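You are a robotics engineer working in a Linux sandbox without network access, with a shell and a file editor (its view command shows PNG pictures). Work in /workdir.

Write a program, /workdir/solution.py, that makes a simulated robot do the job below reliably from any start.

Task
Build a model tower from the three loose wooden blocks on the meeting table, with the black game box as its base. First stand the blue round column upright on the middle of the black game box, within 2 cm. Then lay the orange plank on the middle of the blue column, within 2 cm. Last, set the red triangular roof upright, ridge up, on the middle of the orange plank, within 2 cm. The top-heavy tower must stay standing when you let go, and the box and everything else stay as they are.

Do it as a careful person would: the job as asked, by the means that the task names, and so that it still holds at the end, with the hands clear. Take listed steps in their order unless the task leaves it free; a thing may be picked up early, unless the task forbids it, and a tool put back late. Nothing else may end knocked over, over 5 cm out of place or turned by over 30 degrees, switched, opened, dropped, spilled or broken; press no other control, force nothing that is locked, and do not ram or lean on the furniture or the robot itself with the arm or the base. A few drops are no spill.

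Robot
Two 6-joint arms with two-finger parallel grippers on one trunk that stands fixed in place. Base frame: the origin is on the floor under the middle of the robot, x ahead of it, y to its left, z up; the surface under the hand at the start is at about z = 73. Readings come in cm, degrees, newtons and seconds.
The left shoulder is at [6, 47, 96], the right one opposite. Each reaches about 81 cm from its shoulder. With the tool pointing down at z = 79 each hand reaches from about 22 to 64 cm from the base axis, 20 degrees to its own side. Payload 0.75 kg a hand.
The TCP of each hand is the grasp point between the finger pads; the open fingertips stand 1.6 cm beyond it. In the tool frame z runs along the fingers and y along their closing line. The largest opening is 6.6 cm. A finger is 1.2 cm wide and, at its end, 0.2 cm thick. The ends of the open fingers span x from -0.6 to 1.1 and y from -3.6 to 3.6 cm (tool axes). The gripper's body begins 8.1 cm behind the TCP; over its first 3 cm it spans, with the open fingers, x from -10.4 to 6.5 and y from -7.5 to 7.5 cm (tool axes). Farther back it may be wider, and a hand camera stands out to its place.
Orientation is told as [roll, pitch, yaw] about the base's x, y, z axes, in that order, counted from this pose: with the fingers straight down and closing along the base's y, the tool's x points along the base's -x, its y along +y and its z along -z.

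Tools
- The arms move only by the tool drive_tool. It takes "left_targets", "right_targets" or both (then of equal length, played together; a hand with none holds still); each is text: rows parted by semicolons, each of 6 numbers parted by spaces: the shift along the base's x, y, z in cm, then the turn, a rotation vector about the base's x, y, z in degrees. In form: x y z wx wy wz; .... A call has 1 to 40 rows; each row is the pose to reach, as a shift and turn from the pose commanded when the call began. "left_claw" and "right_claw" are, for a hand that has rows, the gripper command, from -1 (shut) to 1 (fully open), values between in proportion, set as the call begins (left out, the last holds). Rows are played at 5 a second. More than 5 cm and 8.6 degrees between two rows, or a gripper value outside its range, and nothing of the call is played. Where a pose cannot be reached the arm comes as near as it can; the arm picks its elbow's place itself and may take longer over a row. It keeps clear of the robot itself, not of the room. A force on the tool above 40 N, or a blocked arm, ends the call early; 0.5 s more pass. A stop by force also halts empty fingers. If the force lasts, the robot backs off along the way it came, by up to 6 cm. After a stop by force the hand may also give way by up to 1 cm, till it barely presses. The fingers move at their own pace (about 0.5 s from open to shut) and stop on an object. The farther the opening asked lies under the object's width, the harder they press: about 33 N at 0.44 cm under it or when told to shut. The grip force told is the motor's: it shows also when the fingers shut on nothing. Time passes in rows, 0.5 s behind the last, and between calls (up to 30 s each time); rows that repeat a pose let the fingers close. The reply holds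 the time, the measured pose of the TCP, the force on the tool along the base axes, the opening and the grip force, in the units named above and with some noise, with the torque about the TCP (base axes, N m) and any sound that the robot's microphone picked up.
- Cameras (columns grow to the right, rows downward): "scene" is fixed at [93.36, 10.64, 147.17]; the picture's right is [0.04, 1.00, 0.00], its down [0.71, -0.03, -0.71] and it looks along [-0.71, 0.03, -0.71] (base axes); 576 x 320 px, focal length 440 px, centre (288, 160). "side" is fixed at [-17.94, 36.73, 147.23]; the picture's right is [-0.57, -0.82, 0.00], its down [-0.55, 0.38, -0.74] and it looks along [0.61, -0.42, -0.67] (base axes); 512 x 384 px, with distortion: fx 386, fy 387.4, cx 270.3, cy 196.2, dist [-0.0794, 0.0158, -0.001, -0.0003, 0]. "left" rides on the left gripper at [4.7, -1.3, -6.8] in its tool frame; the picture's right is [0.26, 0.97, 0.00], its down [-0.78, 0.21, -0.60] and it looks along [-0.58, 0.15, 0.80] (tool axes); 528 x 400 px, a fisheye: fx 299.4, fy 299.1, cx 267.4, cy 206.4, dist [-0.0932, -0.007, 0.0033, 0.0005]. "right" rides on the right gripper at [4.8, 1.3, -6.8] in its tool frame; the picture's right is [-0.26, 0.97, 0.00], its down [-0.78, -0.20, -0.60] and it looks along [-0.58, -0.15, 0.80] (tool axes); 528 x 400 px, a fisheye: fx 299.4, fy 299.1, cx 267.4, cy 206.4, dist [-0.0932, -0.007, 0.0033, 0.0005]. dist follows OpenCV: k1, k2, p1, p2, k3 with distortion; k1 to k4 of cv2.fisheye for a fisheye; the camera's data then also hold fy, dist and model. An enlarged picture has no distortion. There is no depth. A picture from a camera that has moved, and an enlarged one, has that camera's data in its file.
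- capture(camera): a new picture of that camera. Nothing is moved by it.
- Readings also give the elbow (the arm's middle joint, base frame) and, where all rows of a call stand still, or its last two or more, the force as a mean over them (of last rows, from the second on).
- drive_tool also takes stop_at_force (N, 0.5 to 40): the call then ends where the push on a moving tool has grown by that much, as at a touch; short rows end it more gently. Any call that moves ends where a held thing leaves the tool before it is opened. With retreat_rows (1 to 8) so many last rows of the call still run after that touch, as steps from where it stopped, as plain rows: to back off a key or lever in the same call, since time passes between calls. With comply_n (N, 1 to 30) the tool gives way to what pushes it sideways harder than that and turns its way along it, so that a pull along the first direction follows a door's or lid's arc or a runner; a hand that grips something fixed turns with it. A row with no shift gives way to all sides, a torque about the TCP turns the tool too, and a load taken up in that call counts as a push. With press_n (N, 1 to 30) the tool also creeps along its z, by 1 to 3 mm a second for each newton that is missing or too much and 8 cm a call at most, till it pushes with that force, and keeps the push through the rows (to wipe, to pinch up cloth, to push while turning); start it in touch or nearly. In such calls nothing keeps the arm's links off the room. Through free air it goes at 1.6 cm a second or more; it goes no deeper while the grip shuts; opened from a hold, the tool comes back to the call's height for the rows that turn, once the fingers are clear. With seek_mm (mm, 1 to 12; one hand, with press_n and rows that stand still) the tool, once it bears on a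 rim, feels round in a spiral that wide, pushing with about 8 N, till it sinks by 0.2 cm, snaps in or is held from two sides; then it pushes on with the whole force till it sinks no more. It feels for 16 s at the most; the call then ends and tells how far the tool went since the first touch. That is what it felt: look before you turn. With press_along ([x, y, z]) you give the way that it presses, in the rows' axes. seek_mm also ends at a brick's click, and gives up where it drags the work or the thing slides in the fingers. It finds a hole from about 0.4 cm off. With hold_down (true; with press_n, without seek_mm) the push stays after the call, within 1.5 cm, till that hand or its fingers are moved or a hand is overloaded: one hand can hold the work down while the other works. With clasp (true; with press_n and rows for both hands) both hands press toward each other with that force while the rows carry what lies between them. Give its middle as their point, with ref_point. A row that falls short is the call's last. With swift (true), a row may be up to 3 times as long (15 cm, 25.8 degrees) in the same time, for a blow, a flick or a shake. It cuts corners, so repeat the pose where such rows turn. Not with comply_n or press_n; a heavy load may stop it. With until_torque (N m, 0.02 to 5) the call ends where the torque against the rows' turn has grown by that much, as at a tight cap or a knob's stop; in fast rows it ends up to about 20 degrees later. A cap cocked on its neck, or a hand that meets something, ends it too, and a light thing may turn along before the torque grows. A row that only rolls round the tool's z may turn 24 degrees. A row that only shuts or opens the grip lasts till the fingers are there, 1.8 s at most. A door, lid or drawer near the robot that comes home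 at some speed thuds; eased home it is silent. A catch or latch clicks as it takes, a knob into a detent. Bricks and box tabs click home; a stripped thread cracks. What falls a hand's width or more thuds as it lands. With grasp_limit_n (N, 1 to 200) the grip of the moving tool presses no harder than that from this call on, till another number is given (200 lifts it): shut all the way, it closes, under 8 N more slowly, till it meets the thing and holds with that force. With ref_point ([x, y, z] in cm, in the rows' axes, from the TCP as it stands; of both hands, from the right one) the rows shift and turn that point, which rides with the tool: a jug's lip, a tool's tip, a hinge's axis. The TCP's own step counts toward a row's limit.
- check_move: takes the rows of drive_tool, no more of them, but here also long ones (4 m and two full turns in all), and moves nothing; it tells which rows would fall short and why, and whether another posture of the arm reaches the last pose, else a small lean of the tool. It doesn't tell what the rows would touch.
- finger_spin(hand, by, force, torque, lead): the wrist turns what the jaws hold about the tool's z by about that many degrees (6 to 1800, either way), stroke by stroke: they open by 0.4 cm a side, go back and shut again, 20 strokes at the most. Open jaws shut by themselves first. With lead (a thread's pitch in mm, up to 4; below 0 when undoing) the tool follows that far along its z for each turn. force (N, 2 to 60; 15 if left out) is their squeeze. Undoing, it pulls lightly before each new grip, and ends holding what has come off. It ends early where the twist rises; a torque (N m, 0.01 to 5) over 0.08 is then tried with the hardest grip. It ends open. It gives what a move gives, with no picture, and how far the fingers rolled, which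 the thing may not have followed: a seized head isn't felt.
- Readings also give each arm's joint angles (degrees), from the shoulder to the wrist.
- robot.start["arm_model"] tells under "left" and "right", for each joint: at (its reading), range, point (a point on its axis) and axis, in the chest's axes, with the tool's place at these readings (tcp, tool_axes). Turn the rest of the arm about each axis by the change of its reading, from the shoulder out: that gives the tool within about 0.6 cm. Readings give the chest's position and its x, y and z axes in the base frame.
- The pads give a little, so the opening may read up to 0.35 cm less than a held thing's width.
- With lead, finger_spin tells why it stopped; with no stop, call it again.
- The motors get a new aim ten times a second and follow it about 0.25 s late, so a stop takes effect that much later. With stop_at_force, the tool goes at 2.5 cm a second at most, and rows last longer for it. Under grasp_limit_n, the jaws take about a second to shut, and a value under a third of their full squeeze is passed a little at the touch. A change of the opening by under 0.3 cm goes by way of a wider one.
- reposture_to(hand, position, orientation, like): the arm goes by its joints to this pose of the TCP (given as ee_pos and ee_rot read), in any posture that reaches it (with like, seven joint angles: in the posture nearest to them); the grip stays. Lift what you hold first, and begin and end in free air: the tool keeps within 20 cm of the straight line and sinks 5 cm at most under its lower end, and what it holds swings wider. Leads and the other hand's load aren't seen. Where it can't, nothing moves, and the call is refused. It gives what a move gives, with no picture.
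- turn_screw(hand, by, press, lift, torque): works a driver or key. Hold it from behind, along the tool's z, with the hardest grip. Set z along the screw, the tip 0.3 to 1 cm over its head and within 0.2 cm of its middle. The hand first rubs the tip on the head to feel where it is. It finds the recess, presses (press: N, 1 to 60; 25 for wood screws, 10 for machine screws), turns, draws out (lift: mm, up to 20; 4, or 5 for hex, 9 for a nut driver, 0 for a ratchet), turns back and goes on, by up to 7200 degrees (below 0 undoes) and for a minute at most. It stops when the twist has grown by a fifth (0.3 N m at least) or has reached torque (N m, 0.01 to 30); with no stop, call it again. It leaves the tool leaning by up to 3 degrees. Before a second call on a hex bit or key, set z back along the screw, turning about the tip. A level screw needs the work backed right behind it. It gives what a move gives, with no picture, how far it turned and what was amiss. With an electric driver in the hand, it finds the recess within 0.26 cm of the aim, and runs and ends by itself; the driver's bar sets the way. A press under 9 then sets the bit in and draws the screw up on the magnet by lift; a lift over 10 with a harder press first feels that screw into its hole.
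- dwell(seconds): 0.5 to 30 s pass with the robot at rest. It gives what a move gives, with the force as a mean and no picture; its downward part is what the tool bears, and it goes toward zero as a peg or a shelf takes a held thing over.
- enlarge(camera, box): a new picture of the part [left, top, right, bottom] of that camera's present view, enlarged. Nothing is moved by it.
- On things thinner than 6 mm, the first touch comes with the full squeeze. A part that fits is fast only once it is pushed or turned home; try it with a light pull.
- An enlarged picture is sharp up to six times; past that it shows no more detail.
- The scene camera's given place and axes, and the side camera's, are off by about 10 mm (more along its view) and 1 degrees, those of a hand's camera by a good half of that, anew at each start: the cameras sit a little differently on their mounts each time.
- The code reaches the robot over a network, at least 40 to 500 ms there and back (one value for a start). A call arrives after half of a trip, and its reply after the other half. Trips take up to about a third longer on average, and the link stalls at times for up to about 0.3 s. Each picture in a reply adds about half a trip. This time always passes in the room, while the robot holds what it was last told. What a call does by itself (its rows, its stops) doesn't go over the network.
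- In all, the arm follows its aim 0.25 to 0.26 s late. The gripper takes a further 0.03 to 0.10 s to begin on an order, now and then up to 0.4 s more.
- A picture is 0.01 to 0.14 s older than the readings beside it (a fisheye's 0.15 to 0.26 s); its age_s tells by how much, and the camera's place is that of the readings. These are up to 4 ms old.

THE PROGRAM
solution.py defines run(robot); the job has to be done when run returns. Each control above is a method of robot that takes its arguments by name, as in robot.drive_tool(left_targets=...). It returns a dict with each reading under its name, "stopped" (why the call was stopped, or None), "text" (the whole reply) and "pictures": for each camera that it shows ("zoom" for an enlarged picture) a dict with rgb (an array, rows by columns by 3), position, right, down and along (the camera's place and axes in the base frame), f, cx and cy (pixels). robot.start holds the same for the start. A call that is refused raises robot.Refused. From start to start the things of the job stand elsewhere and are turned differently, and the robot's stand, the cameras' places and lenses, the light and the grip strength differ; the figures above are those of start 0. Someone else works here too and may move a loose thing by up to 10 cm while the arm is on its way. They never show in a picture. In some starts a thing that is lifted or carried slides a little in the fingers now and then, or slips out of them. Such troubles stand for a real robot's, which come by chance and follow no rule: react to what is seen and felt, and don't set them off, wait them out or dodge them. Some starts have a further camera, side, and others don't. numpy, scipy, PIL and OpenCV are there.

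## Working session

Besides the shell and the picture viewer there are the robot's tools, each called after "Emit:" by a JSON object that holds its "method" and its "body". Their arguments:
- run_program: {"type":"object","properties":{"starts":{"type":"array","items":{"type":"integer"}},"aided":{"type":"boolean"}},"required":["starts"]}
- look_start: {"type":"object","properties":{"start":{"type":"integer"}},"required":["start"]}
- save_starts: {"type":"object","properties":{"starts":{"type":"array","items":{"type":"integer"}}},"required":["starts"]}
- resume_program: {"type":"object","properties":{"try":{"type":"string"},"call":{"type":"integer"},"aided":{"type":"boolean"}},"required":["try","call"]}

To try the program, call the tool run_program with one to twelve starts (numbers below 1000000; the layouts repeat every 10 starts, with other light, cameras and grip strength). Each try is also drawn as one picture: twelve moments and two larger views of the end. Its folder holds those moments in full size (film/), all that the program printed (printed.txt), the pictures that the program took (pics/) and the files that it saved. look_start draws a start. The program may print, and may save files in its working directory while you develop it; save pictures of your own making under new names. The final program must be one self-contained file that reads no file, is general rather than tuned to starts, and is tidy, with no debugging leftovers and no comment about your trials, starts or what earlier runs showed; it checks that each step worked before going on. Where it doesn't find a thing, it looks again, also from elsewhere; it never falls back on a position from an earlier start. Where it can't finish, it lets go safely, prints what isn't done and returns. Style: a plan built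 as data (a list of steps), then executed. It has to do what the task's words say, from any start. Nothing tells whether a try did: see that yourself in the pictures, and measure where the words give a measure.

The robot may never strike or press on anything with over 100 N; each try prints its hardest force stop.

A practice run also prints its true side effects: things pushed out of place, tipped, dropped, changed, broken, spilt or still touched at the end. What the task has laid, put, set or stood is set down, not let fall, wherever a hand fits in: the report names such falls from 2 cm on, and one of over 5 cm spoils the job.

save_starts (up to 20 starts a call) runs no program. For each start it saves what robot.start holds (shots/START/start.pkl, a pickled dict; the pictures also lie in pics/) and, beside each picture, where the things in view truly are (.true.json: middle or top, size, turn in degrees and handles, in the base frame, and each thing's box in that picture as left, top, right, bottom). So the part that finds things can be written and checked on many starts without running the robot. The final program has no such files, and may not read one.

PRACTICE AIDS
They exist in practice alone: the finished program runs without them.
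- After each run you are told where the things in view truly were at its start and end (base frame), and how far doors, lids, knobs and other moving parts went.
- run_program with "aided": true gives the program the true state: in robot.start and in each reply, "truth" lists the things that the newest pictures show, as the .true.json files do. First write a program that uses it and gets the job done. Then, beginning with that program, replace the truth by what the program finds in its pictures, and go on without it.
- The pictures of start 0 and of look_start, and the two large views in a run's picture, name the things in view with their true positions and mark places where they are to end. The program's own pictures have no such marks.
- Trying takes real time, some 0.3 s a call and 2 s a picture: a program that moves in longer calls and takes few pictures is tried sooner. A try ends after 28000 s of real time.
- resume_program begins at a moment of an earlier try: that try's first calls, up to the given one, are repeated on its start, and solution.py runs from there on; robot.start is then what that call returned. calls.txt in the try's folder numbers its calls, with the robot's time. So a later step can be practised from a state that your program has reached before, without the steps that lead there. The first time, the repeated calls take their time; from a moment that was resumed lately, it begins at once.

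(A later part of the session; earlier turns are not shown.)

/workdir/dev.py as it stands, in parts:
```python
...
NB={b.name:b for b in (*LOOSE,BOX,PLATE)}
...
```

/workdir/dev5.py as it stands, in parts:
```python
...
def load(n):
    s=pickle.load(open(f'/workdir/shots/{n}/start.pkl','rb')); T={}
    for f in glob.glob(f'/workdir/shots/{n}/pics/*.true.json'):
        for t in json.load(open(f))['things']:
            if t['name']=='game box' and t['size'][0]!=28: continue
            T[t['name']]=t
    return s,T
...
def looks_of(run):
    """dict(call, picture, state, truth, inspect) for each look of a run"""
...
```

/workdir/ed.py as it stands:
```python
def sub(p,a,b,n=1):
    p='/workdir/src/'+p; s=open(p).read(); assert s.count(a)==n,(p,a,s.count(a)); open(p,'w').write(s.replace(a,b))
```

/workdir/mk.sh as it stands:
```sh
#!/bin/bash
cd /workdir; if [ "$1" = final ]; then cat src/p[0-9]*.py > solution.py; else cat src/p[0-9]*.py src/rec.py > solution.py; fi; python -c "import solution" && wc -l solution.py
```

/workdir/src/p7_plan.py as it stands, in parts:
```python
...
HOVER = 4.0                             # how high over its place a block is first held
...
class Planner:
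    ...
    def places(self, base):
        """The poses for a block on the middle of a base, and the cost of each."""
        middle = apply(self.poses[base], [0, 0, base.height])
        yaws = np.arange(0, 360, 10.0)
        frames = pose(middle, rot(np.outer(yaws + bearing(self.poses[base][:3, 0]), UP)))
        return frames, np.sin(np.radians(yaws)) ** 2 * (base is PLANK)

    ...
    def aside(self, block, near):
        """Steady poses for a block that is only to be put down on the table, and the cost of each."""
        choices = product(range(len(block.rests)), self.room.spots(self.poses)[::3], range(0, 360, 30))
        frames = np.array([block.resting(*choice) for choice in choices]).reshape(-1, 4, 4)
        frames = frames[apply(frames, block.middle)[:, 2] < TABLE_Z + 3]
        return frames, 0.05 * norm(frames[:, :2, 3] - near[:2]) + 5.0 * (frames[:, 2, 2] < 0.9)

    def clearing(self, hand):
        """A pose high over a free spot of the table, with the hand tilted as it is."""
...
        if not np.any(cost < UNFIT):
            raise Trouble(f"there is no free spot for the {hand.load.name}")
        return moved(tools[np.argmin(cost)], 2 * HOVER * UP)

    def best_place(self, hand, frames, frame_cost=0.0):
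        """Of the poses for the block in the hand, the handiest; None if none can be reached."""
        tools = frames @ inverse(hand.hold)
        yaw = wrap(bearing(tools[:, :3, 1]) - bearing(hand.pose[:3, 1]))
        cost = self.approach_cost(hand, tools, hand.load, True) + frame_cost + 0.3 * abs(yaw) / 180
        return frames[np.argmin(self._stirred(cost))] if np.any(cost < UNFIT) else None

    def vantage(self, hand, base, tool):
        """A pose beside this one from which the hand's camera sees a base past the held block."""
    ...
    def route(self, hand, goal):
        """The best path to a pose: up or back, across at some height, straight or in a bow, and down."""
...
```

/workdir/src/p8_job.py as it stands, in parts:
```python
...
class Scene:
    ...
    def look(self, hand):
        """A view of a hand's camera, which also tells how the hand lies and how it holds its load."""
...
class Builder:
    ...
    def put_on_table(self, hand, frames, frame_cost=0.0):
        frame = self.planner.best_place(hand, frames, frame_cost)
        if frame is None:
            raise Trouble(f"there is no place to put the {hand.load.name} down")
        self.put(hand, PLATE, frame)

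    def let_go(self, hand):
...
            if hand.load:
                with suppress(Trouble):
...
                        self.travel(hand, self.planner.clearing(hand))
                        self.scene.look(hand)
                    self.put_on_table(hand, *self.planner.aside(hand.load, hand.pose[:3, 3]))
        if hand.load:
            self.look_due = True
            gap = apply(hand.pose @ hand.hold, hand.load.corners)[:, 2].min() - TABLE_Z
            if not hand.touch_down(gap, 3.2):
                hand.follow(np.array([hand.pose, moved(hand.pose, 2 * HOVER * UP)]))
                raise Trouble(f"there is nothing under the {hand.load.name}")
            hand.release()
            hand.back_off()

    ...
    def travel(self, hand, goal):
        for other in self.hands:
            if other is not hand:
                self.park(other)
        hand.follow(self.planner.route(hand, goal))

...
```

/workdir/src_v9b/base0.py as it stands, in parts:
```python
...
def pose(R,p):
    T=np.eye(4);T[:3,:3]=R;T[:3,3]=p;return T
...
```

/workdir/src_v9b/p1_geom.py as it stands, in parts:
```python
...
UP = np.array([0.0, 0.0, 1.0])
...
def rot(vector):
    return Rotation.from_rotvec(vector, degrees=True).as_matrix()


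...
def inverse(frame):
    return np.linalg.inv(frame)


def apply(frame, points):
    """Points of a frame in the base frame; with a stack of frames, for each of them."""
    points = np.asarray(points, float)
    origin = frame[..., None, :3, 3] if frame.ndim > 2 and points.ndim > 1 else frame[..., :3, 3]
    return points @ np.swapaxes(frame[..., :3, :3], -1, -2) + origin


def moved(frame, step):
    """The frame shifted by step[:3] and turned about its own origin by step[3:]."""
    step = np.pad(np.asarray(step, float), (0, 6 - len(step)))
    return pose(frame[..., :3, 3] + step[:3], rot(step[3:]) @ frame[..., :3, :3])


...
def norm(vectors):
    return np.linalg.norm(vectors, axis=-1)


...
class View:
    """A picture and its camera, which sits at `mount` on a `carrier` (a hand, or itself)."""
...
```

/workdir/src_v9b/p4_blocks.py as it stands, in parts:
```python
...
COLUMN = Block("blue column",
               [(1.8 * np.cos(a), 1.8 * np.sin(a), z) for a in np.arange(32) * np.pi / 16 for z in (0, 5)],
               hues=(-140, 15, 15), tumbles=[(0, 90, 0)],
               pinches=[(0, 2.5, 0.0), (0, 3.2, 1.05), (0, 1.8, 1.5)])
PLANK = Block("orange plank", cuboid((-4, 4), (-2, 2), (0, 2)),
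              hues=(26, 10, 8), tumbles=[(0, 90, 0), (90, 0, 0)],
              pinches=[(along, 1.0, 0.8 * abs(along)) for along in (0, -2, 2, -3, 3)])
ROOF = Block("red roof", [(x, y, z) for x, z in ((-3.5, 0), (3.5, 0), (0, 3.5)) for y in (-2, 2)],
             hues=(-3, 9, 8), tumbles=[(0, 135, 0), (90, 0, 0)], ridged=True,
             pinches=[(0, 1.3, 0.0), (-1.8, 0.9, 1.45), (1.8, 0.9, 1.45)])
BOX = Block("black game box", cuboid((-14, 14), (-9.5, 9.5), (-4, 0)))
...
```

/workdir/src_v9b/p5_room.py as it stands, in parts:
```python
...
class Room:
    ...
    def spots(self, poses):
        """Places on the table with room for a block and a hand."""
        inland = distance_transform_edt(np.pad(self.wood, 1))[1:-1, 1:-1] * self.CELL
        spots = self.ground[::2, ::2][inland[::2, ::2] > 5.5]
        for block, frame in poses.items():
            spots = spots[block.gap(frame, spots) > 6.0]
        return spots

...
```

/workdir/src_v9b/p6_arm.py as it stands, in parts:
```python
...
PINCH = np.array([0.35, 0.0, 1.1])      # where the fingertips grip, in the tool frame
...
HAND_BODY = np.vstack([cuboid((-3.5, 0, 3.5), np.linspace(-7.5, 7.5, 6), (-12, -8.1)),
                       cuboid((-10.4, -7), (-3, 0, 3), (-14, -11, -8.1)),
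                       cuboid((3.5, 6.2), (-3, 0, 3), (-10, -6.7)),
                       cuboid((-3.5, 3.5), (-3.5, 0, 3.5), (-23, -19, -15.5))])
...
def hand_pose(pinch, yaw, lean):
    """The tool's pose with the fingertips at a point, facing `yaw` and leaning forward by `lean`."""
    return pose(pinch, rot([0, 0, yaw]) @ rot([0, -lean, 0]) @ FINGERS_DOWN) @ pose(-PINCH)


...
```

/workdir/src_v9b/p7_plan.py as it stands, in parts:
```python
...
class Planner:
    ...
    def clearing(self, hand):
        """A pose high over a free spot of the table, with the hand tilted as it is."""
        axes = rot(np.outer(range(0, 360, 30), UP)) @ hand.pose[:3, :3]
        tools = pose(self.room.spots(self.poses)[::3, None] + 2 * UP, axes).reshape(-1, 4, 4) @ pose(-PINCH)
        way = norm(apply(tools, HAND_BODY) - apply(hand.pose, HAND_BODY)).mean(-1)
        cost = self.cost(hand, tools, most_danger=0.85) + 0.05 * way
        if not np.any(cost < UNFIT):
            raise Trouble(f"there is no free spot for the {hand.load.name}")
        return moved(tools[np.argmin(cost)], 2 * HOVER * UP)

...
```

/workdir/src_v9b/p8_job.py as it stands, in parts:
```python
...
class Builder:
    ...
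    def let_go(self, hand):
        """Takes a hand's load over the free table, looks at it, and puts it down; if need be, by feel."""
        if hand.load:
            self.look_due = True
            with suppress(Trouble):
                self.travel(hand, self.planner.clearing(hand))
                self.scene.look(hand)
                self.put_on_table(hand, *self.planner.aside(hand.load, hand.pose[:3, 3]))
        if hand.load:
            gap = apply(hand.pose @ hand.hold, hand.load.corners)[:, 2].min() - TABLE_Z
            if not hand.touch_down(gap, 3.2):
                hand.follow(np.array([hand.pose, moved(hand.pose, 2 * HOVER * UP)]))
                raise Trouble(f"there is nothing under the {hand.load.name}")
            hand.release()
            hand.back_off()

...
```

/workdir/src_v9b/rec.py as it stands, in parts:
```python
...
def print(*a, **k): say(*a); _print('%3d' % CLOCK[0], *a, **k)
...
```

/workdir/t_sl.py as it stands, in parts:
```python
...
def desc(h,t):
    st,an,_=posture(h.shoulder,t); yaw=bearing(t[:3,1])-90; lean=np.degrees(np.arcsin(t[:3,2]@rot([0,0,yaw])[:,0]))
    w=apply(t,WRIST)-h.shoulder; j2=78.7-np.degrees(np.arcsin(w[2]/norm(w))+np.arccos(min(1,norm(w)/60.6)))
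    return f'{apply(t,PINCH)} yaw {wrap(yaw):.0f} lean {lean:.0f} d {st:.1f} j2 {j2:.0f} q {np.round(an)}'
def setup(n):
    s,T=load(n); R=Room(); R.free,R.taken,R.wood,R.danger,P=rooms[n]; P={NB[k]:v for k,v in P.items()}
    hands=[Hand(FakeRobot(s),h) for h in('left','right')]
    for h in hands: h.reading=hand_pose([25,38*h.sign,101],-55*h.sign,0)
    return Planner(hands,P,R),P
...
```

```bash
cd /workdir && cat > /tmp/e.py <<'EOF'
from ed import sub
sub('p7_plan.py', '''        axes = rot(np.outer(range(0, 360, 30), UP)) @ hand.pose[:3, :3]
        tools = pose(self.room.spots(self.poses)[::3, None] + 2 * UP, axes).reshape(-1, 4, 4) @ pose(-PINCH)
        way = norm(apply(tools, HAND_BODY) - apply(hand.pose, HAND_BODY)).mean(-1)
        cost = self.cost(hand, tools, most_danger=0.85) + 0.05 * way
''', '''        axes = rot(np.outer(range(-90, 91, 30), UP)) @ hand.pose[:3, :3]
        tools = pose(self.room.spots(self.poses)[:, None] + 2 * UP, axes).reshape(-1, 4, 4) @ pose(-PINCH)
        cost = self.cost(hand, tools, most_danger=0.85) + 0.05 * norm((tools - hand.pose)[:, :3, 3])
''')
sub('p8_job.py', '''        """Takes a hand's load over the free table, looks at it, and puts it down; if need be, by feel."""
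        if hand.load:
            self.look_due = True
            with suppress(Trouble):
                self.travel(hand, self.planner.clearing(hand))
                self.scene.look(hand)
                self.put_on_table(hand, *self.planner.aside(hand.load, hand.pose[:3, 3]))
        if hand.load:
            gap''', '''        """Puts a hand's load on a free spot of the table; if need be after a new look at it, or by feel."""
        for look_anew in (False, True):
            if hand.load:
                with suppress(Trouble):
                    if look_anew:
                        self.travel(hand, self.planner.clearing(hand))
                        self.scene.look(hand)
                    self.put_on_table(hand, *self.planner.aside(hand.load, hand.pose[:3, 3]))
        if hand.load:
            self.look_due = True
            gap''')
EOF
PYTHONPATH=. python /tmp/e.py && awk 'length>110' src/p*.py; cat > /tmp/q.py <<'EOF'
import sys; sys.path.insert(0,'/workdir')
from t_sl import *
Ls=[L['st'] for L in looks_of('051_start203') if L['st']['load']]
def tr(f):
    try: return f()
    except Trouble as t: return str(t)
def rt(pl,h,g):
    r=tr(lambda:pl.route(h,g)); return r if isinstance(r,str) else 'ok worst %.1f'%pl.cost(h,r[3:-2]).max()
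for st in (Ls[0],Ls[1],Ls[4]):
    pl,P=setup(3); P.clear(); P.update({NB[k]:v for k,v in st['poses'].items()}); h=pl.hands[0]
    h.reading=st['after']; h.load=ROOF; h.hold=st['hold2']; h.opening=3.9; h.mount=st['mount']
    h.last_view=View(load(203)[0]['pictures']['left'],h.pose,mount=h.mount); h.last_view.held=ROOF,h.hold; h.last_view.screens=P
    print('at',desc(h,h.pose))
    f=pl.best_place(h,*pl.places(PLANK))
    if f is not None:
        v=pl.vantage(h,PLANK,moved(f@inverse(h.hold),HOVER*UP)); print('  stack',desc(h,f@inverse(h.hold)),rt(pl,h,v))
    f=pl.best_place(h,*pl.aside(ROOF,h.pose[:3,3]))
    if f is not None: print('  aside',desc(h,f@inverse(h.hold)),rt(pl,h,moved(f@inverse(h.hold),HOVER*UP)))
    c=tr(lambda:pl.clearing(h)); print('  clearing',c if isinstance(c,str) else (desc(h,c),rt(pl,h,c)))
# the glare case
pl,P=setup(6); P[BOX]=pose([46.4,-5.5,77],rot([0,0,-56])); P[COLUMN]=pl.places(BOX)[0][0]; del P[PLANK]; h=pl.hands[0]
h.reading=hand_pose([50.8,3.9,87],-43,32); h.load=PLANK; z=np.array([-.89,0,-.46]); y=np.array([0,1.,0]); h.hold=pose([1.5,0,3.8],np.column_stack([np.cross(y,z),y,z]))@pose(-PLANK.middle)
print('stack',pl.best_place(h,*pl.places(COLUMN)),'aside',pl.best_place(h,*pl.aside(PLANK,h.pose[:3,3])))
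c=pl.clearing(h); print(desc(h,c),rt(pl,h,c))
EOF
python /tmp/q.py
```

```text
at [20.39 -1.53 74.06] yaw -160 lean 53 d 52.9 j2 59 q [-52.  77. 129.  20.]
  stack [48.84  0.84 84.97] yaw -33 lean 53 d 47.1 j2 37 q [ 84.  17. -95.  41.] ok worst 1.7
  aside [34.18 17.   73.97] yaw -123 lean 53 d 41.3 j2 44 q [-63.  63. 147.  34.] ok worst 2.5
  clearing ('[33. 15. 83.] yaw -130 lean 53 d 42.2 j2 33 q [-55.  72. 134.  46.]', 'ok worst 2.2')
at [19.84 -1.58 74.03] yaw -177 lean 37 d 55.0 j2 59 q [-33.  80. 128.  20.]
  stack [48.99  1.17 84.99] yaw -40 lean 34 d 51.8 j2 40 q [  8.  32. -14.  39.] ok worst 1.6
  aside [31.16  8.08 73.99] yaw -120 lean 34 d 42.7 j2 39 q [-52.  44. 118.  39.] ok worst 1.6
  clearing ('[27.  6. 83.] yaw -147 lean 37 d 46.7 j2 34 q [-40.  69. 119.  44.]', 'ok worst 2.1')
at [42.73 -4.18 91.  ] yaw -38 lean 37 d 52.6 j2 36 q [ 21.  40. -32.  43.]
  stack [50.84 -0.35 85.49] yaw -40 lean 38 d 53.1 j2 43 q [ 10.  31. -15.  36.] ok worst 0.0
  aside [29.99  6.   74.49] yaw -120 lean 38 d 42.9 j2 40 q [-57.  44. 120.  39.] ok worst 0.3
  clearing ('[ 36. -12.  83.] yaw -38 lean 37 d 55.4 j2 51 q [ 29.  41. -48.  28.]', 'ok worst 0.4')
stack None aside None
[51. 30. 83.] yaw 47 lean 32 d 45.4 j2 31 q [  39.   56. -103.   48.] ok worst 0.3
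```

```bash
cd /workdir && cat > /tmp/q.py <<'EOF'
import sys; sys.path.insert(0,'/workdir')
from t_sl import *
pl,P=setup(6); h=pl.hands[0]; h.load=PLANK; h.hold=np.eye(4); pl.room.wood[:]=False
try: pl.clearing(h)
except Trouble as t: print('ok:',t)
EOF
python /tmp/q.py; rm -rf src_v9c; cp -r src src_v9c; ./mk.sh final && awk 'length>110' solution.py; cp solution.py final_v9c_backup.txt; md5sum solution.py; grep -n "pickle\|truth\|DBG\|open(" solution.py
```

```text
ok: there is no free spot for the orange plank
1862 solution.py
2978ce2eb40ccadbf4907da4742f4922  solution.py
```

Emit:
{"method": "run_program", "body": {"starts": [212,213,214,215,216,217,218,219,220,221,222,223]}}

```text
start 212: the program ran to its end; ended at 351 s after 243 calls; force stops 0; side effects: none; picture: runs/052_start212/film.png
truly, at the start (base frame, cm): toy column middle [52.5, 4.0, 75.5], turned -135.0 degrees; game box middle [49.5, -12.0, 75.0], turned 132.0 degrees; toy plank middle [55.2, 13.2, 74.0], turned -135.0 degrees; toy roof middle [28.8, -15.8, 74.7], turned -135.0 degrees
truly, at the end (base frame, cm): toy column middle [49.7, -12.1, 79.5], turned -99.0 degrees; game box middle [49.5, -12.0, 75.0], turned 132.0 degrees; toy plank middle [49.8, -12.1, 83.0], turned -118.0 degrees; toy roof middle [49.7, -11.9, 85.7], turned 72.0 degrees; torn carton front flap middle [51.2, 58.0, 96.6], turned to 100.0 degrees (shut 0.0, open 130.0)
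truly, parts that move: torn carton front flap turns from 0 (shut) to 130 (open) degrees: 100 at the start, 100 to 100 on the way, 100 at the end
Trouble: the orange plank is no longer between the fingers.

start 213: the program ran to its end; ended at 262 s after 173 calls; force stops 0; side effects: none; picture: runs/052_start213/film.png
truly, at the start (base frame, cm): toy column middle [43.9, 34.0, 75.5], turned 121.0 degrees; game box middle [51.3, 0.1, 75.0], turned -31.0 degrees; toy plank middle [59.9, 18.7, 74.0], turned -135.0 degrees; toy roof middle [25.0, -10.3, 74.7], turned -135.0 degrees; torn carton front flap middle [54.8, 61.5, 96.6], turned to 100.0 degrees (shut 0.0, open 130.0); bag of wetsuits middle [72.7, 52.0, 91.3], turned -118.0 degrees; torn carton middle [72.7, 52.0, 83.0], turned -118.0 degrees; swim fin middle [84.8, 38.9, 108.4], turned -52.0 degrees
truly, at the end (base frame, cm): toy column middle [51.3, 0.0, 79.5], turned 27.0 degrees; game box middle [51.3, 0.1, 75.0], turned -31.0 degrees; toy plank middle [51.4, -0.1, 83.0], turned 148.0 degrees; toy roof middle [51.5, -0.2, 85.7], turned -42.0 degrees; torn carton front flap middle [54.8, 61.5, 96.6], turned to 100.0 degrees (shut 0.0, open 130.0)
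truly, parts that move: torn carton front flap turns from 0 (shut) to 130 (open) degrees: 100 at the start, 100 to 100 on the way, 100 at the end
Trouble: the red roof is not where it was seen.

start 214: the program ran to its end; ended at 207 s after 154 calls; force stops 0; side effects: none; picture: runs/052_start214/film.png
truly, at the start (base frame, cm): toy column middle [46.4, 7.5, 75.5], turned 27.0 degrees; game box middle [42.2, -18.9, 75.0], turned 94.0 degrees; toy plank middle [67.3, -20.8, 74.0], turned 180.0 degrees; toy roof middle [24.4, -19.4, 74.7], turned 180.0 degrees; game box middle [39.9, -66.8, 80.7], turned -81.0 degrees; game box middle [39.3, -64.3, 75.6], turned -77.0 degrees
truly, at the end (base frame, cm): toy column middle [42.3, -18.9, 79.5], turned 92.0 degrees; game box middle [42.2, -18.9, 75.0], turned 94.0 degrees; toy plank middle [42.1, -18.9, 83.0], turned 164.0 degrees; toy roof middle [42.7, -18.7, 85.7], turned -17.0 degrees; game box middle [39.9, -66.8, 80.7], turned -81.0 degrees; game box middle [39.3, -64.3, 75.6], turned -77.0 degrees

start 215: the program ran to its end; ended at 214 s after 148 calls; force stops 0; side effects: none; picture: runs/052_start215/film.png
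truly, at the start (base frame, cm): toy column middle [42.2, 23.0, 75.5], turned 50.0 degrees; game box middle [36.2, 6.5, 75.0], turned 127.0 degrees; toy plank middle [55.2, 18.5, 74.0], turned -135.0 degrees; toy roof middle [25.7, -17.3, 74.7], turned -135.0 degrees; torn carton front flap middle [51.2, 58.0, 96.6], turned to 100.0 degrees (shut 0.0, open 130.0); bag of wetsuits middle [69.2, 48.5, 91.3], turned -118.0 degrees; torn carton middle [69.2, 48.5, 83.0], turned -118.0 degrees
truly, at the end (base frame, cm): toy column middle [36.3, 6.4, 79.5], turned 49.0 degrees; game box middle [36.2, 6.5, 75.0], turned 127.0 degrees; toy plank middle [36.2, 6.6, 83.0], turned 158.0 degrees; toy roof middle [36.5, 6.3, 85.7], turned 27.0 degrees; torn carton front flap middle [51.2, 58.0, 96.6], turned to 100.0 degrees (shut 0.0, open 130.0)
truly, parts that move: torn carton front flap turns from 0 (shut) to 130 (open) degrees: 100 at the start, 100 to 100 on the way, 100 at the end

start 216: the program ran to its end; ended at 252 s after 175 calls; force stops 0; side effects: none; picture: runs/052_start216/film.png
truly, at the start (base frame, cm): toy column middle [50.3, 21.9, 75.5], turned 86.0 degrees; game box middle [51.8, -3.8, 75.0], turned -56.0 degrees; toy plank middle [63.6, 18.2, 74.0], turned -135.0 degrees; toy roof middle [29.0, -17.8, 74.7], turned -135.0 degrees; torn carton front flap middle [61.8, 54.5, 96.6], turned to 100.0 degrees (shut 0.0, open 130.0); bag of wetsuits middle [79.8, 44.9, 91.3], turned -118.0 degrees; torn carton middle [79.8, 44.9, 83.0], turned -118.0 degrees
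truly, at the end (base frame, cm): toy column middle [51.6, -3.7, 79.5], turned 2.0 degrees; game box middle [51.8, -3.8, 75.0], turned -56.0 degrees; toy plank middle [51.7, -3.8, 83.0], turned 133.0 degrees; toy roof middle [51.5, -4.0, 85.7], turned 13.0 degrees; torn carton front flap middle [61.8, 54.5, 96.6], turned to 100.0 degrees (shut 0.0, open 130.0)
truly, parts that move: torn carton front flap turns from 0 (shut) to 130 (open) degrees: 100 at the start, 100 to 100 on the way, 100 at the end

start 217: the program ran to its end; ended at 331 s after 175 calls; force stops 0; side effects: none; picture: runs/052_start217/film.png
truly, at the start (base frame, cm): toy column middle [50.3, 32.6, 75.5], turned 63.0 degrees; game box middle [51.8, 4.6, 75.0], turned 14.0 degrees; toy plank middle [42.6, 33.4, 74.0], turned -135.0 degrees; toy roof middle [21.5, -3.0, 74.7], turned -135.0 degrees; torn carton front flap middle [54.8, 61.5, 96.6], turned to 100.0 degrees (shut 0.0, open 130.0); bag of wetsuits middle [72.7, 52.0, 91.3], turned -118.0 degrees
truly, at the end (base frame, cm): toy column middle [51.8, 4.5, 79.5], turned 17.0 degrees; game box middle [51.8, 4.6, 75.0], turned 14.0 degrees; toy plank middle [51.8, 4.5, 83.0], turned 145.0 degrees; toy roof middle [52.0, 4.5, 85.7], turned -35.0 degrees; torn carton front flap middle [54.8, 61.5, 96.6], turned to 100.0 degrees (shut 0.0, open 130.0)
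truly, parts that move: torn carton front flap turns from 0 (shut) to 130 (open) degrees: 100 at the start, 100 to 100 on the way, 100 at the end
Trouble: the blue column is not where it was seen.

start 218: the program ran to its end; ended at 265 s after 167 calls; force stops 0; side effects: none; picture: runs/052_start218/film.png
truly, at the start (base frame, cm): toy column middle [45.2, 5.9, 75.5], turned 13.0 degrees; game box middle [45.3, -14.7, 75.0], turned 72.0 degrees; toy plank middle [67.2, -14.5, 74.0], turned 180.0 degrees; toy roof middle [22.4, -20.9, 74.7], turned 180.0 degrees; game box middle [39.9, -56.8, 80.7], turned -81.0 degrees; game box middle [39.3, -54.3, 75.6], turned -77.0 degrees
truly, at the end (base frame, cm): toy column middle [45.3, -14.8, 79.5], turned 42.0 degrees; game box middle [45.3, -14.7, 75.0], turned 72.0 degrees; toy plank middle [45.2, -14.7, 83.0], turned 142.0 degrees; toy roof middle [45.4, -14.6, 85.7], turned -37.0 degrees; game box middle [39.9, -56.8, 80.7], turned -81.0 degrees; game box middle [39.3, -54.3, 75.6], turned -77.0 degrees
Trouble: the blue column is not where it was seen.

start 219: the program ran to its end; ended at 221 s after 159 calls; force stops 0; side effects: none; picture: runs/052_start219/film.png
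truly, at the start (base frame, cm): toy column middle [39.6, 25.6, 75.5], turned 147.0 degrees; game box middle [41.3, -9.2, 75.0], turned -135.0 degrees; toy plank middle [47.7, 14.5, 74.0], turned -135.0 degrees; toy roof middle [29.8, -31.0, 74.7], turned -135.0 degrees; torn carton front flap middle [51.2, 50.9, 96.6], turned to 100.0 degrees (shut 0.0, open 130.0); bag of wetsuits middle [69.2, 41.4, 91.3], turned -118.0 degrees
truly, at the end (base frame, cm): toy column middle [41.2, -9.0, 79.5], turned -16.0 degrees; game box middle [41.3, -9.2, 75.0], turned -135.0 degrees; toy plank middle [41.3, -9.6, 83.0], turned 123.0 degrees; toy roof middle [41.3, -9.7, 85.7], turned 123.0 degrees; torn carton front flap middle [51.2, 50.9, 96.6], turned to 100.0 degrees (shut 0.0, open 130.0)
truly, parts that move: torn carton front flap turns from 0 (shut) to 130 (open) degrees: 100 at the start, 100 to 100 on the way, 100 at the end

start 220: the program ran to its end; ended at 203 s after 153 calls; force stops 0; side effects: none; picture: runs/052_start220/film.png
truly, at the start (base frame, cm): toy column middle [42.4, 24.5, 75.5], turned 152.0 degrees; game box middle [44.4, 1.1, 75.0], turned 140.0 degrees; toy plank middle [49.8, 18.2, 74.0], turned -135.0 degrees; toy roof middle [26.0, -12.6, 74.7], turned -135.0 degrees; torn carton front flap middle [54.8, 61.5, 96.6], turned to 100.0 degrees (shut 0.0, open 130.0); bag of wetsuits middle [72.7, 52.0, 91.3], turned -118.0 degrees
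truly, at the end (base frame, cm): toy column middle [44.5, 1.1, 79.5], turned 155.0 degrees; game box middle [44.4, 1.1, 75.0], turned 139.0 degrees; toy plank middle [45.0, 0.6, 83.0], turned 139.0 degrees; toy roof middle [45.1, 1.1, 85.7], turned 79.0 degrees; torn carton front flap middle [54.8, 61.5, 96.6], turned to 100.0 degrees (shut 0.0, open 130.0)
truly, parts that move: torn carton front flap turns from 0 (shut) to 130 (open) degrees: 100 at the start, 100 to 100 on the way, 100 at the end

start 221: the program ran to its end; ended at 288 s after 163 calls; force stops 0; side effects: none; picture: runs/052_start221/film.png
truly, at the start (base frame, cm): toy column middle [43.4, 6.8, 75.5], turned -172.0 degrees; game box middle [52.3, -6.1, 75.0], turned -135.0 degrees; toy plank middle [52.6, 17.1, 74.0], turned -135.0 degrees; toy roof middle [25.5, -14.7, 74.7], turned -135.0 degrees
truly, at the end (base frame, cm): toy column middle [52.1, -6.1, 79.5], turned -167.0 degrees; game box middle [52.3, -6.1, 75.0], turned -135.0 degrees; toy plank middle [51.9, -6.0, 83.0], turned 136.0 degrees; toy roof middle [52.2, -6.0, 85.7], turned 18.0 degrees; torn carton front flap middle [54.8, 61.5, 96.6], turned to 100.0 degrees (shut 0.0, open 130.0)
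truly, parts that move: torn carton front flap turns from 0 (shut) to 130 (open) degrees: 100 at the start, 100 to 100 on the way, 100 at the end
Trouble: the blue column is not where it was seen.

start 222: the program ran to its end; ended at 374 s after 229 calls; force stops 0; side effects: none; picture: runs/052_start222/film.png
truly, at the start (base frame, cm): toy column middle [52.5, 4.0, 75.5], turned -135.0 degrees; game box middle [49.5, -12.0, 75.0], turned 132.0 degrees; toy plank middle [55.2, 13.2, 74.0], turned -135.0 degrees; toy roof middle [28.8, -15.8, 74.7], turned -135.0 degrees; torn carton front flap middle [51.2, 58.0, 96.6], turned to 100.0 degrees (shut 0.0, open 130.0)
truly, at the end (base frame, cm): toy column middle [49.6, -12.2, 79.5], turned -97.0 degrees; game box middle [49.5, -12.0, 75.0], turned 132.0 degrees; toy plank middle [49.7, -12.1, 83.0], turned 62.0 degrees; toy roof middle [49.7, -12.1, 85.7], turned 72.0 degrees; torn carton front flap middle [51.2, 58.0, 96.6], turned to 100.0 degrees (shut 0.0, open 130.0)
truly, parts that move: torn carton front flap turns from 0 (shut) to 130 (open) degrees: 100 at the start, 100 to 100 on the way, 100 at the end
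Trouble: the orange plank is no longer between the fingers.

start 223: the program ran to its end; ended at 264 s after 185 calls; force stops 0; side effects: none; picture: runs/052_start223/film.png
truly, at the start (base frame, cm): toy column middle [43.9, 34.0, 75.5], turned 121.0 degrees; game box middle [51.3, 0.2, 75.0], turned -31.0 degrees; toy plank middle [59.9, 18.7, 74.0], turned -135.0 degrees; toy roof middle [25.0, -10.2, 74.7], turned -135.0 degrees; torn carton front flap middle [54.7, 61.5, 96.6], turned to 100.0 degrees (shut 0.0, open 130.0); bag of wetsuits middle [72.7, 52.0, 91.3], turned -118.0 degrees; torn carton middle [72.7, 52.0, 83.0], turned -118.0 degrees; swim fin middle [84.8, 38.9, 108.4], turned -52.0 degrees
truly, at the end (base frame, cm): toy column middle [51.3, 0.0, 79.5], turned 45.0 degrees; game box middle [51.3, 0.2, 75.0], turned -31.0 degrees; toy plank middle [51.1, 0.2, 83.0], turned 150.0 degrees; toy roof middle [51.4, 0.1, 85.7], turned -30.0 degrees; torn carton front flap middle [54.7, 61.5, 96.6], turned to 100.0 degrees (shut 0.0, open 130.0)
truly, parts that move: torn carton front flap turns from 0 (shut) to 130 (open) degrees: 100 at the start, 100 to 100 on the way, 100 at the end
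Trouble: the blue column is not where it was seen.
```

View /workdir/runs/052_start222/film.png

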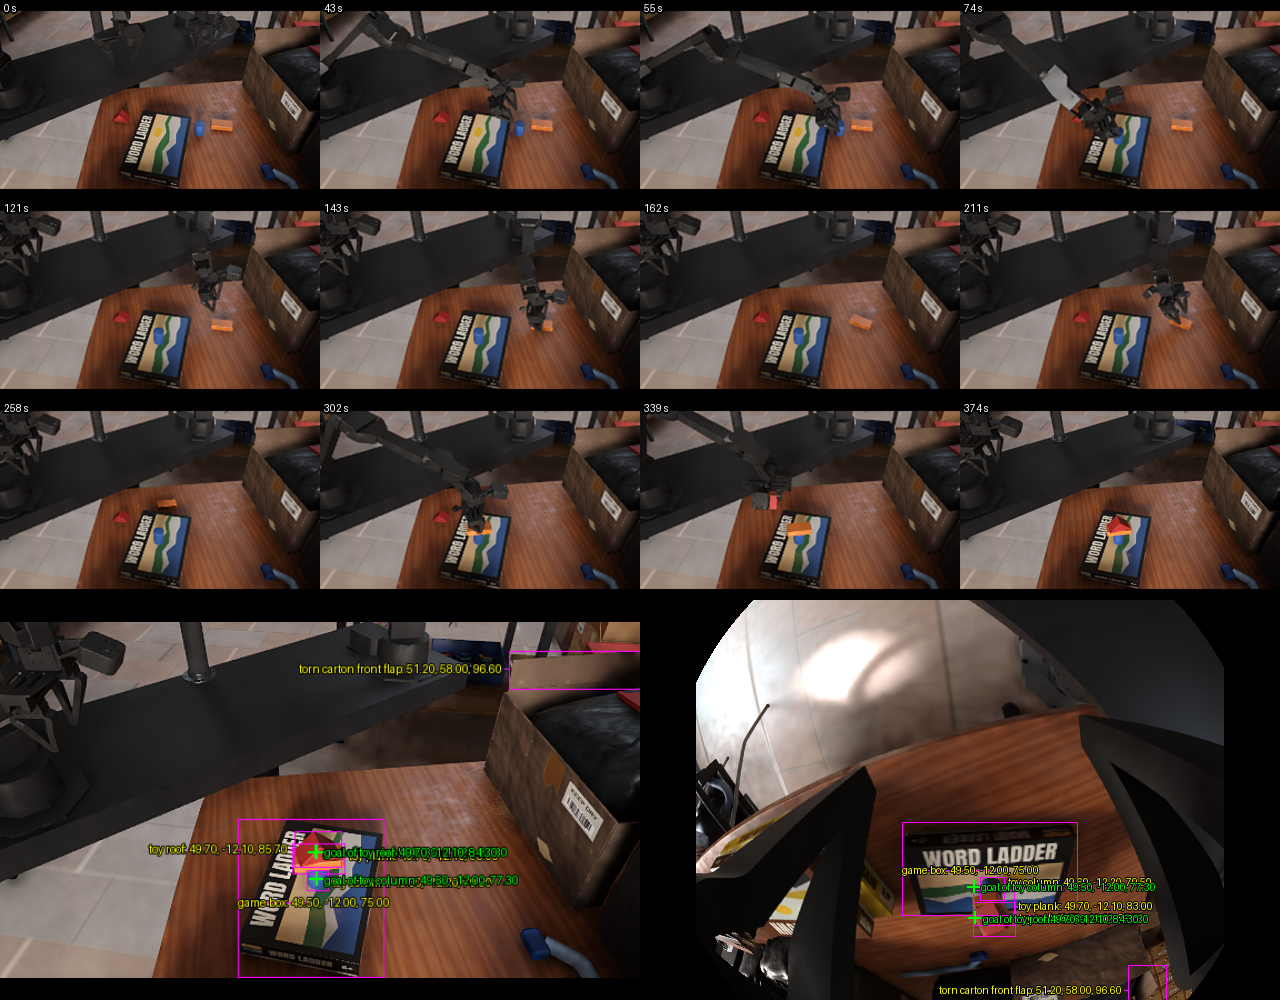

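```bash
cd /workdir; md5sum solution.py final_v9c_backup.txt; wc -l solution.py; ls runs | tail -5
```

```text
2978ce2eb40ccadbf4907da4742f4922  solution.py
2978ce2eb40ccadbf4907da4742f4922  final_v9c_backup.txt
1862 solution.py
052_start219
052_start220
052_start221
052_start222
052_start223
```

Emit:
{"method": "run_program", "body": {"starts": [224,225,226,227,228,229,230,231,232,233], "aided": false}}

```text
start 224: the program ran to its end; ended at 197 s after 142 calls; force stops 0; side effects: none; picture: runs/053_start224/film.png
truly, at the start (base frame, cm): toy column middle [46.4, 7.5, 75.5], turned 27.0 degrees; game box middle [42.2, -18.9, 75.0], turned 94.0 degrees; toy plank middle [67.3, -20.8, 74.0], turned -180.0 degrees; toy roof middle [24.4, -19.4, 74.7], turned -180.0 degrees; game box middle [39.9, -66.8, 80.7], turned -81.0 degrees; game box middle [39.3, -64.3, 75.6], turned -77.0 degrees
truly, at the end (base frame, cm): toy column middle [42.2, -19.0, 79.5], turned 91.0 degrees; game box middle [42.2, -18.9, 75.0], turned 94.0 degrees; toy plank middle [42.3, -19.0, 83.0], turned 164.0 degrees; toy roof middle [42.4, -19.3, 85.7], turned -19.0 degrees; game box middle [39.9, -66.8, 80.7], turned -81.0 degrees; game box middle [39.3, -64.3, 75.6], turned -77.0 degrees

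start 225: the program ran to its end; ended at 241 s after 152 calls; force stops 0; side effects: none; picture: runs/053_start225/film.png
truly, at the start (base frame, cm): toy column middle [42.2, 23.0, 75.5], turned 50.0 degrees; game box middle [36.2, 6.5, 75.0], turned 127.0 degrees; toy plank middle [55.2, 18.5, 74.0], turned -135.0 degrees; toy roof middle [25.7, -17.3, 74.7], turned -135.0 degrees; torn carton front flap middle [51.2, 58.0, 96.6], turned to 100.0 degrees (shut 0.0, open 130.0)
truly, at the end (base frame, cm): toy column middle [36.3, 6.5, 79.5], turned 48.0 degrees; game box middle [36.2, 6.5, 75.0], turned 127.0 degrees; toy plank middle [36.4, 6.6, 83.0], turned 158.0 degrees; toy roof middle [36.5, 6.5, 85.7], turned 28.0 degrees; torn carton front flap middle [51.2, 58.0, 96.6], turned to 100.0 degrees (shut 0.0, open 130.0)
truly, parts that move: torn carton front flap turns from 0 (shut) to 130 (open) degrees: 100 at the start, 100 to 100 on the way, 100 at the end

start 226: the program ran to its end; ended at 262 s after 156 calls; force stops 0; side effects: none; picture: runs/053_start226/film.png
truly, at the start (base frame, cm): toy column middle [50.3, 21.8, 75.5], turned 86.0 degrees; game box middle [51.8, -3.8, 75.0], turned -56.0 degrees; toy plank middle [63.6, 18.2, 74.0], turned -135.0 degrees; toy roof middle [29.0, -17.8, 74.7], turned -135.0 degrees; torn carton front flap middle [61.8, 54.5, 96.6], turned to 100.0 degrees (shut 0.0, open 130.0)
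truly, at the end (base frame, cm): toy column middle [51.9, -4.0, 79.5], turned 2.0 degrees; game box middle [51.8, -3.8, 75.0], turned -56.0 degrees; toy plank middle [51.8, -3.9, 83.0], turned 135.0 degrees; toy roof middle [52.0, -4.0, 85.7], turned 14.0 degrees; torn carton front flap middle [61.8, 54.5, 96.6], turned to 100.0 degrees (shut 0.0, open 130.0)
truly, parts that move: torn carton front flap turns from 0 (shut) to 130 (open) degrees: 100 at the start, 100 to 100 on the way, 100 at the end

start 227: the program ran to its end; ended at 409 s after 229 calls; force stops 0; side effects: none; picture: runs/053_start227/film.png
truly, at the start (base frame, cm): toy column middle [50.3, 32.6, 75.5], turned 63.0 degrees; game box middle [51.8, 4.6, 75.0], turned 14.0 degrees; toy plank middle [42.6, 33.4, 74.0], turned -135.0 degrees; toy roof middle [21.5, -3.0, 74.7], turned -135.0 degrees; torn carton front flap middle [54.7, 61.5, 96.6], turned to 100.0 degrees (shut 0.0, open 130.0)
truly, at the end (base frame, cm): toy column middle [51.9, 4.3, 79.5], turned -40.0 degrees; game box middle [51.8, 4.6, 75.0], turned 14.0 degrees; toy plank middle [52.0, 4.2, 83.0], turned 143.0 degrees; toy roof middle [51.6, 3.9, 85.7], turned -18.0 degrees; torn carton front flap middle [54.7, 61.5, 96.6], turned to 100.0 degrees (shut 0.0, open 130.0)
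truly, parts that move: torn carton front flap turns from 0 (shut) to 130 (open) degrees: 100 at the start, 100 to 100 on the way, 100 at the end
Trouble: the orange plank is not where it was seen.
Trouble: the orange plank is no longer between the fingers.

start 228: the program ran to its end; ended at 246 s after 150 calls; force stops 0; side effects: none; picture: runs/053_start228/film.png
truly, at the start (base frame, cm): toy column middle [45.2, 5.9, 75.5], turned 13.0 degrees; game box middle [45.3, -14.7, 75.0], turned 72.0 degrees; toy plank middle [67.2, -14.5, 74.0], turned -180.0 degrees; toy roof middle [22.4, -20.9, 74.7], turned -180.0 degrees; game box middle [39.9, -56.8, 80.7], turned -81.0 degrees; game box middle [39.3, -54.3, 75.6], turned -77.0 degrees
truly, at the end (base frame, cm): toy column middle [45.6, -14.7, 79.5], turned -36.0 degrees; game box middle [45.3, -14.7, 75.0], turned 73.0 degrees; toy plank middle [45.6, -14.8, 83.0], turned -178.0 degrees; toy roof middle [45.9, -14.9, 85.7], turned 0.0 degrees; game box middle [39.9, -56.8, 80.7], turned -81.0 degrees; game box middle [39.3, -54.3, 75.6], turned -77.0 degrees

start 229: the program ran to its end; ended at 250 s after 183 calls; force stops 0; side effects: none; picture: runs/053_start229/film.png
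truly, at the start (base frame, cm): toy column middle [39.6, 25.6, 75.5], turned 147.0 degrees; game box middle [41.3, -9.2, 75.0], turned -135.0 degrees; toy plank middle [47.7, 14.5, 74.0], turned -135.0 degrees; toy roof middle [29.8, -31.0, 74.7], turned -135.0 degrees; torn carton front flap middle [51.2, 50.9, 96.6], turned to 100.0 degrees (shut 0.0, open 130.0); bag of wetsuits middle [69.2, 41.4, 91.3], turned -118.0 degrees; torn carton middle [69.2, 41.4, 83.0], turned -118.0 degrees
truly, at the end (base frame, cm): toy column middle [41.2, -9.1, 79.5], turned 52.0 degrees; game box middle [41.3, -9.2, 75.0], turned -135.0 degrees; toy plank middle [41.2, -9.2, 83.0], turned 124.0 degrees; toy roof middle [41.6, -8.9, 85.7], turned 123.0 degrees; torn carton front flap middle [51.2, 50.9, 96.6], turned to 100.0 degrees (shut 0.0, open 130.0)
truly, parts that move: torn carton front flap turns from 0 (shut) to 130 (open) degrees: 100 at the start, 100 to 100 on the way, 100 at the end
Trouble: the blue column is not where it was seen.

start 230: the program ran to its end; ended at 264 s after 180 calls; force stops 0; side effects: none; picture: runs/053_start230/film.png
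truly, at the start (base frame, cm): toy column middle [42.4, 24.5, 75.5], turned 152.0 degrees; game box middle [44.4, 1.1, 75.0], turned 140.0 degrees; toy plank middle [49.8, 18.3, 74.0], turned -135.0 degrees; toy roof middle [26.0, -12.6, 74.7], turned -135.0 degrees; torn carton front flap middle [54.7, 61.5, 96.6], turned to 100.0 degrees (shut 0.0, open 130.0)
truly, at the end (base frame, cm): toy column middle [44.5, 1.1, 79.5], turned 150.0 degrees; game box middle [44.4, 1.1, 75.0], turned 140.0 degrees; toy plank middle [44.7, 1.0, 83.0], turned 149.0 degrees; toy roof middle [44.8, 1.1, 85.7], turned 9.0 degrees; torn carton front flap middle [54.7, 61.5, 96.6], turned to 100.0 degrees (shut 0.0, open 130.0)
truly, parts that move: torn carton front flap turns from 0 (shut) to 130 (open) degrees: 100 at the start, 100 to 100 on the way, 100 at the end
Trouble: the orange plank is not where it was seen.

start 231: the program ran to its end; ended at 277 s after 198 calls; force stops 0; side effects: none; picture: runs/053_start231/film.png
truly, at the start (base frame, cm): toy column middle [43.4, 6.8, 75.5], turned -172.0 degrees; game box middle [52.3, -6.1, 75.0], turned -135.0 degrees; toy plank middle [52.6, 17.1, 74.0], turned -135.0 degrees; toy roof middle [25.5, -14.7, 74.7], turned -135.0 degrees
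truly, at the end (base frame, cm): toy column middle [52.7, -5.8, 79.5], turned 173.0 degrees; game box middle [52.3, -6.1, 75.0], turned -135.0 degrees; toy plank middle [52.7, -5.7, 83.0], turned -115.0 degrees; toy roof middle [52.8, -5.5, 85.7], turned 64.0 degrees; torn carton front flap middle [54.8, 61.5, 96.6], turned to 100.0 degrees (shut 0.0, open 130.0)
truly, parts that move: torn carton front flap turns from 0 (shut) to 130 (open) degrees: 100 at the start, 100 to 100 on the way, 100 at the end

start 232: the program ran to its end; ended at 376 s after 233 calls; force stops 0; side effects: none; picture: runs/053_start232/film.png
truly, at the start (base frame, cm): toy column middle [52.5, 4.0, 75.5], turned -135.0 degrees; game box middle [49.5, -12.0, 75.0], turned 132.0 degrees; toy plank middle [55.2, 13.2, 74.0], turned -135.0 degrees; toy roof middle [28.8, -15.8, 74.7], turned -135.0 degrees; game box middle [79.0, -43.7, 80.7], turned -36.0 degrees; game box middle [76.8, -42.4, 75.6], turned -32.0 degrees
truly, at the end (base frame, cm): toy column middle [49.7, -11.9, 79.5], turned -103.0 degrees; game box middle [49.5, -12.0, 75.0], turned 132.0 degrees; toy plank middle [49.9, -11.9, 83.0], turned 82.0 degrees; toy roof middle [49.8, -11.8, 85.7], turned 92.0 degrees; torn carton front flap middle [51.2, 58.0, 96.6], turned to 100.0 degrees (shut 0.0, open 130.0)
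truly, parts that move: torn carton front flap turns from 0 (shut) to 130 (open) degrees: 100 at the start, 100 to 100 on the way, 100 at the end
Trouble: the red roof is not where it was seen.

start 233: the program ran to its end; ended at 373 s after 246 calls; force stops 0; side effects: none; picture: runs/053_start233/film.png
truly, at the start (base frame, cm): toy column middle [43.9, 34.0, 75.5], turned 121.0 degrees; game box middle [51.3, 0.1, 75.0], turned -31.0 degrees; toy plank middle [59.9, 18.7, 74.0], turned -135.0 degrees; toy roof middle [25.0, -10.3, 74.7], turned -135.0 degrees; torn carton front flap middle [54.8, 61.5, 96.6], turned to 100.0 degrees (shut 0.0, open 130.0); bag of wetsuits middle [72.7, 52.0, 91.3], turned -118.0 degrees; torn carton middle [72.7, 52.0, 83.0], turned -118.0 degrees
truly, at the end (base frame, cm): toy column middle [51.3, 0.2, 79.5], turned 28.0 degrees; game box middle [51.3, 0.1, 75.0], turned -31.0 degrees; toy plank middle [51.4, 0.2, 83.0], turned 149.0 degrees; toy roof middle [51.4, 0.4, 85.7], turned 150.0 degrees; torn carton front flap middle [54.8, 61.5, 96.6], turned to 100.0 degrees (shut 0.0, open 130.0)
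truly, parts that move: torn carton front flap turns from 0 (shut) to 130 (open) degrees: 100 at the start, 100 to 100 on the way, 100 at the end
Trouble: the red roof is no longer between the fingers.
```

```bash
cd /workdir; python3 - <<'E'
import numpy as np
R={224:[(42.2,-18.9),(42.2,-19.0),(42.3,-19.0),(42.4,-19.3)],
225:[(36.2,6.5),(36.3,6.5),(36.4,6.6),(36.5,6.5)],
226:[(51.8,-3.8),(51.9,-4.0),(51.8,-3.9),(52.0,-4.0)],
227:[(51.8,4.6),(51.9,4.3),(52.0,4.2),(51.6,3.9)],
228:[(45.3,-14.7),(45.6,-14.7),(45.6,-14.8),(45.9,-14.9)],
229:[(41.3,-9.2),(41.2,-9.1),(41.2,-9.2),(41.6,-8.9)],
230:[(44.4,1.1),(44.5,1.1),(44.7,1.0),(44.8,1.1)],
231:[(52.3,-6.1),(52.7,-5.8),(52.7,-5.7),(52.8,-5.5)],
232:[(49.5,-12.0),(49.7,-11.9),(49.9,-11.9),(49.8,-11.8)],
233:[(51.3,0.1),(51.3,0.2),(51.4,0.2),(51.4,0.4)]}
for k,v in R.items():
    v=np.array(v); print(k,np.round(np.linalg.norm(np.diff(v,axis=0),axis=1),2))
E
for s in 224 225 226 227 228 229 230 231 232 233; do echo "== $s"; cat runs/053_start$s/printed.txt; done
```

```text
224 [0.1  0.1  0.32]
225 [0.1  0.14 0.14]
226 [0.22 0.14 0.22]
227 [0.32 0.14 0.5 ]
228 [0.3  0.1  0.32]
229 [0.14 0.1  0.5 ]
230 [0.1  0.22 0.14]
231 [0.5  0.1  0.22]
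232 [0.22 0.2  0.14]
233 [0.1 0.1 0.2]
== 224
== 225
== 226
== 227
Trouble: the orange plank is not where it was seen.
Trouble: the orange plank is no longer between the fingers.
== 228
== 229
Trouble: the blue column is not where it was seen.
== 230
Trouble: the orange plank is not where it was seen.
== 231
== 232
Trouble: the red roof is not where it was seen.
== 233
Trouble: the red roof is no longer between the fingers.
```

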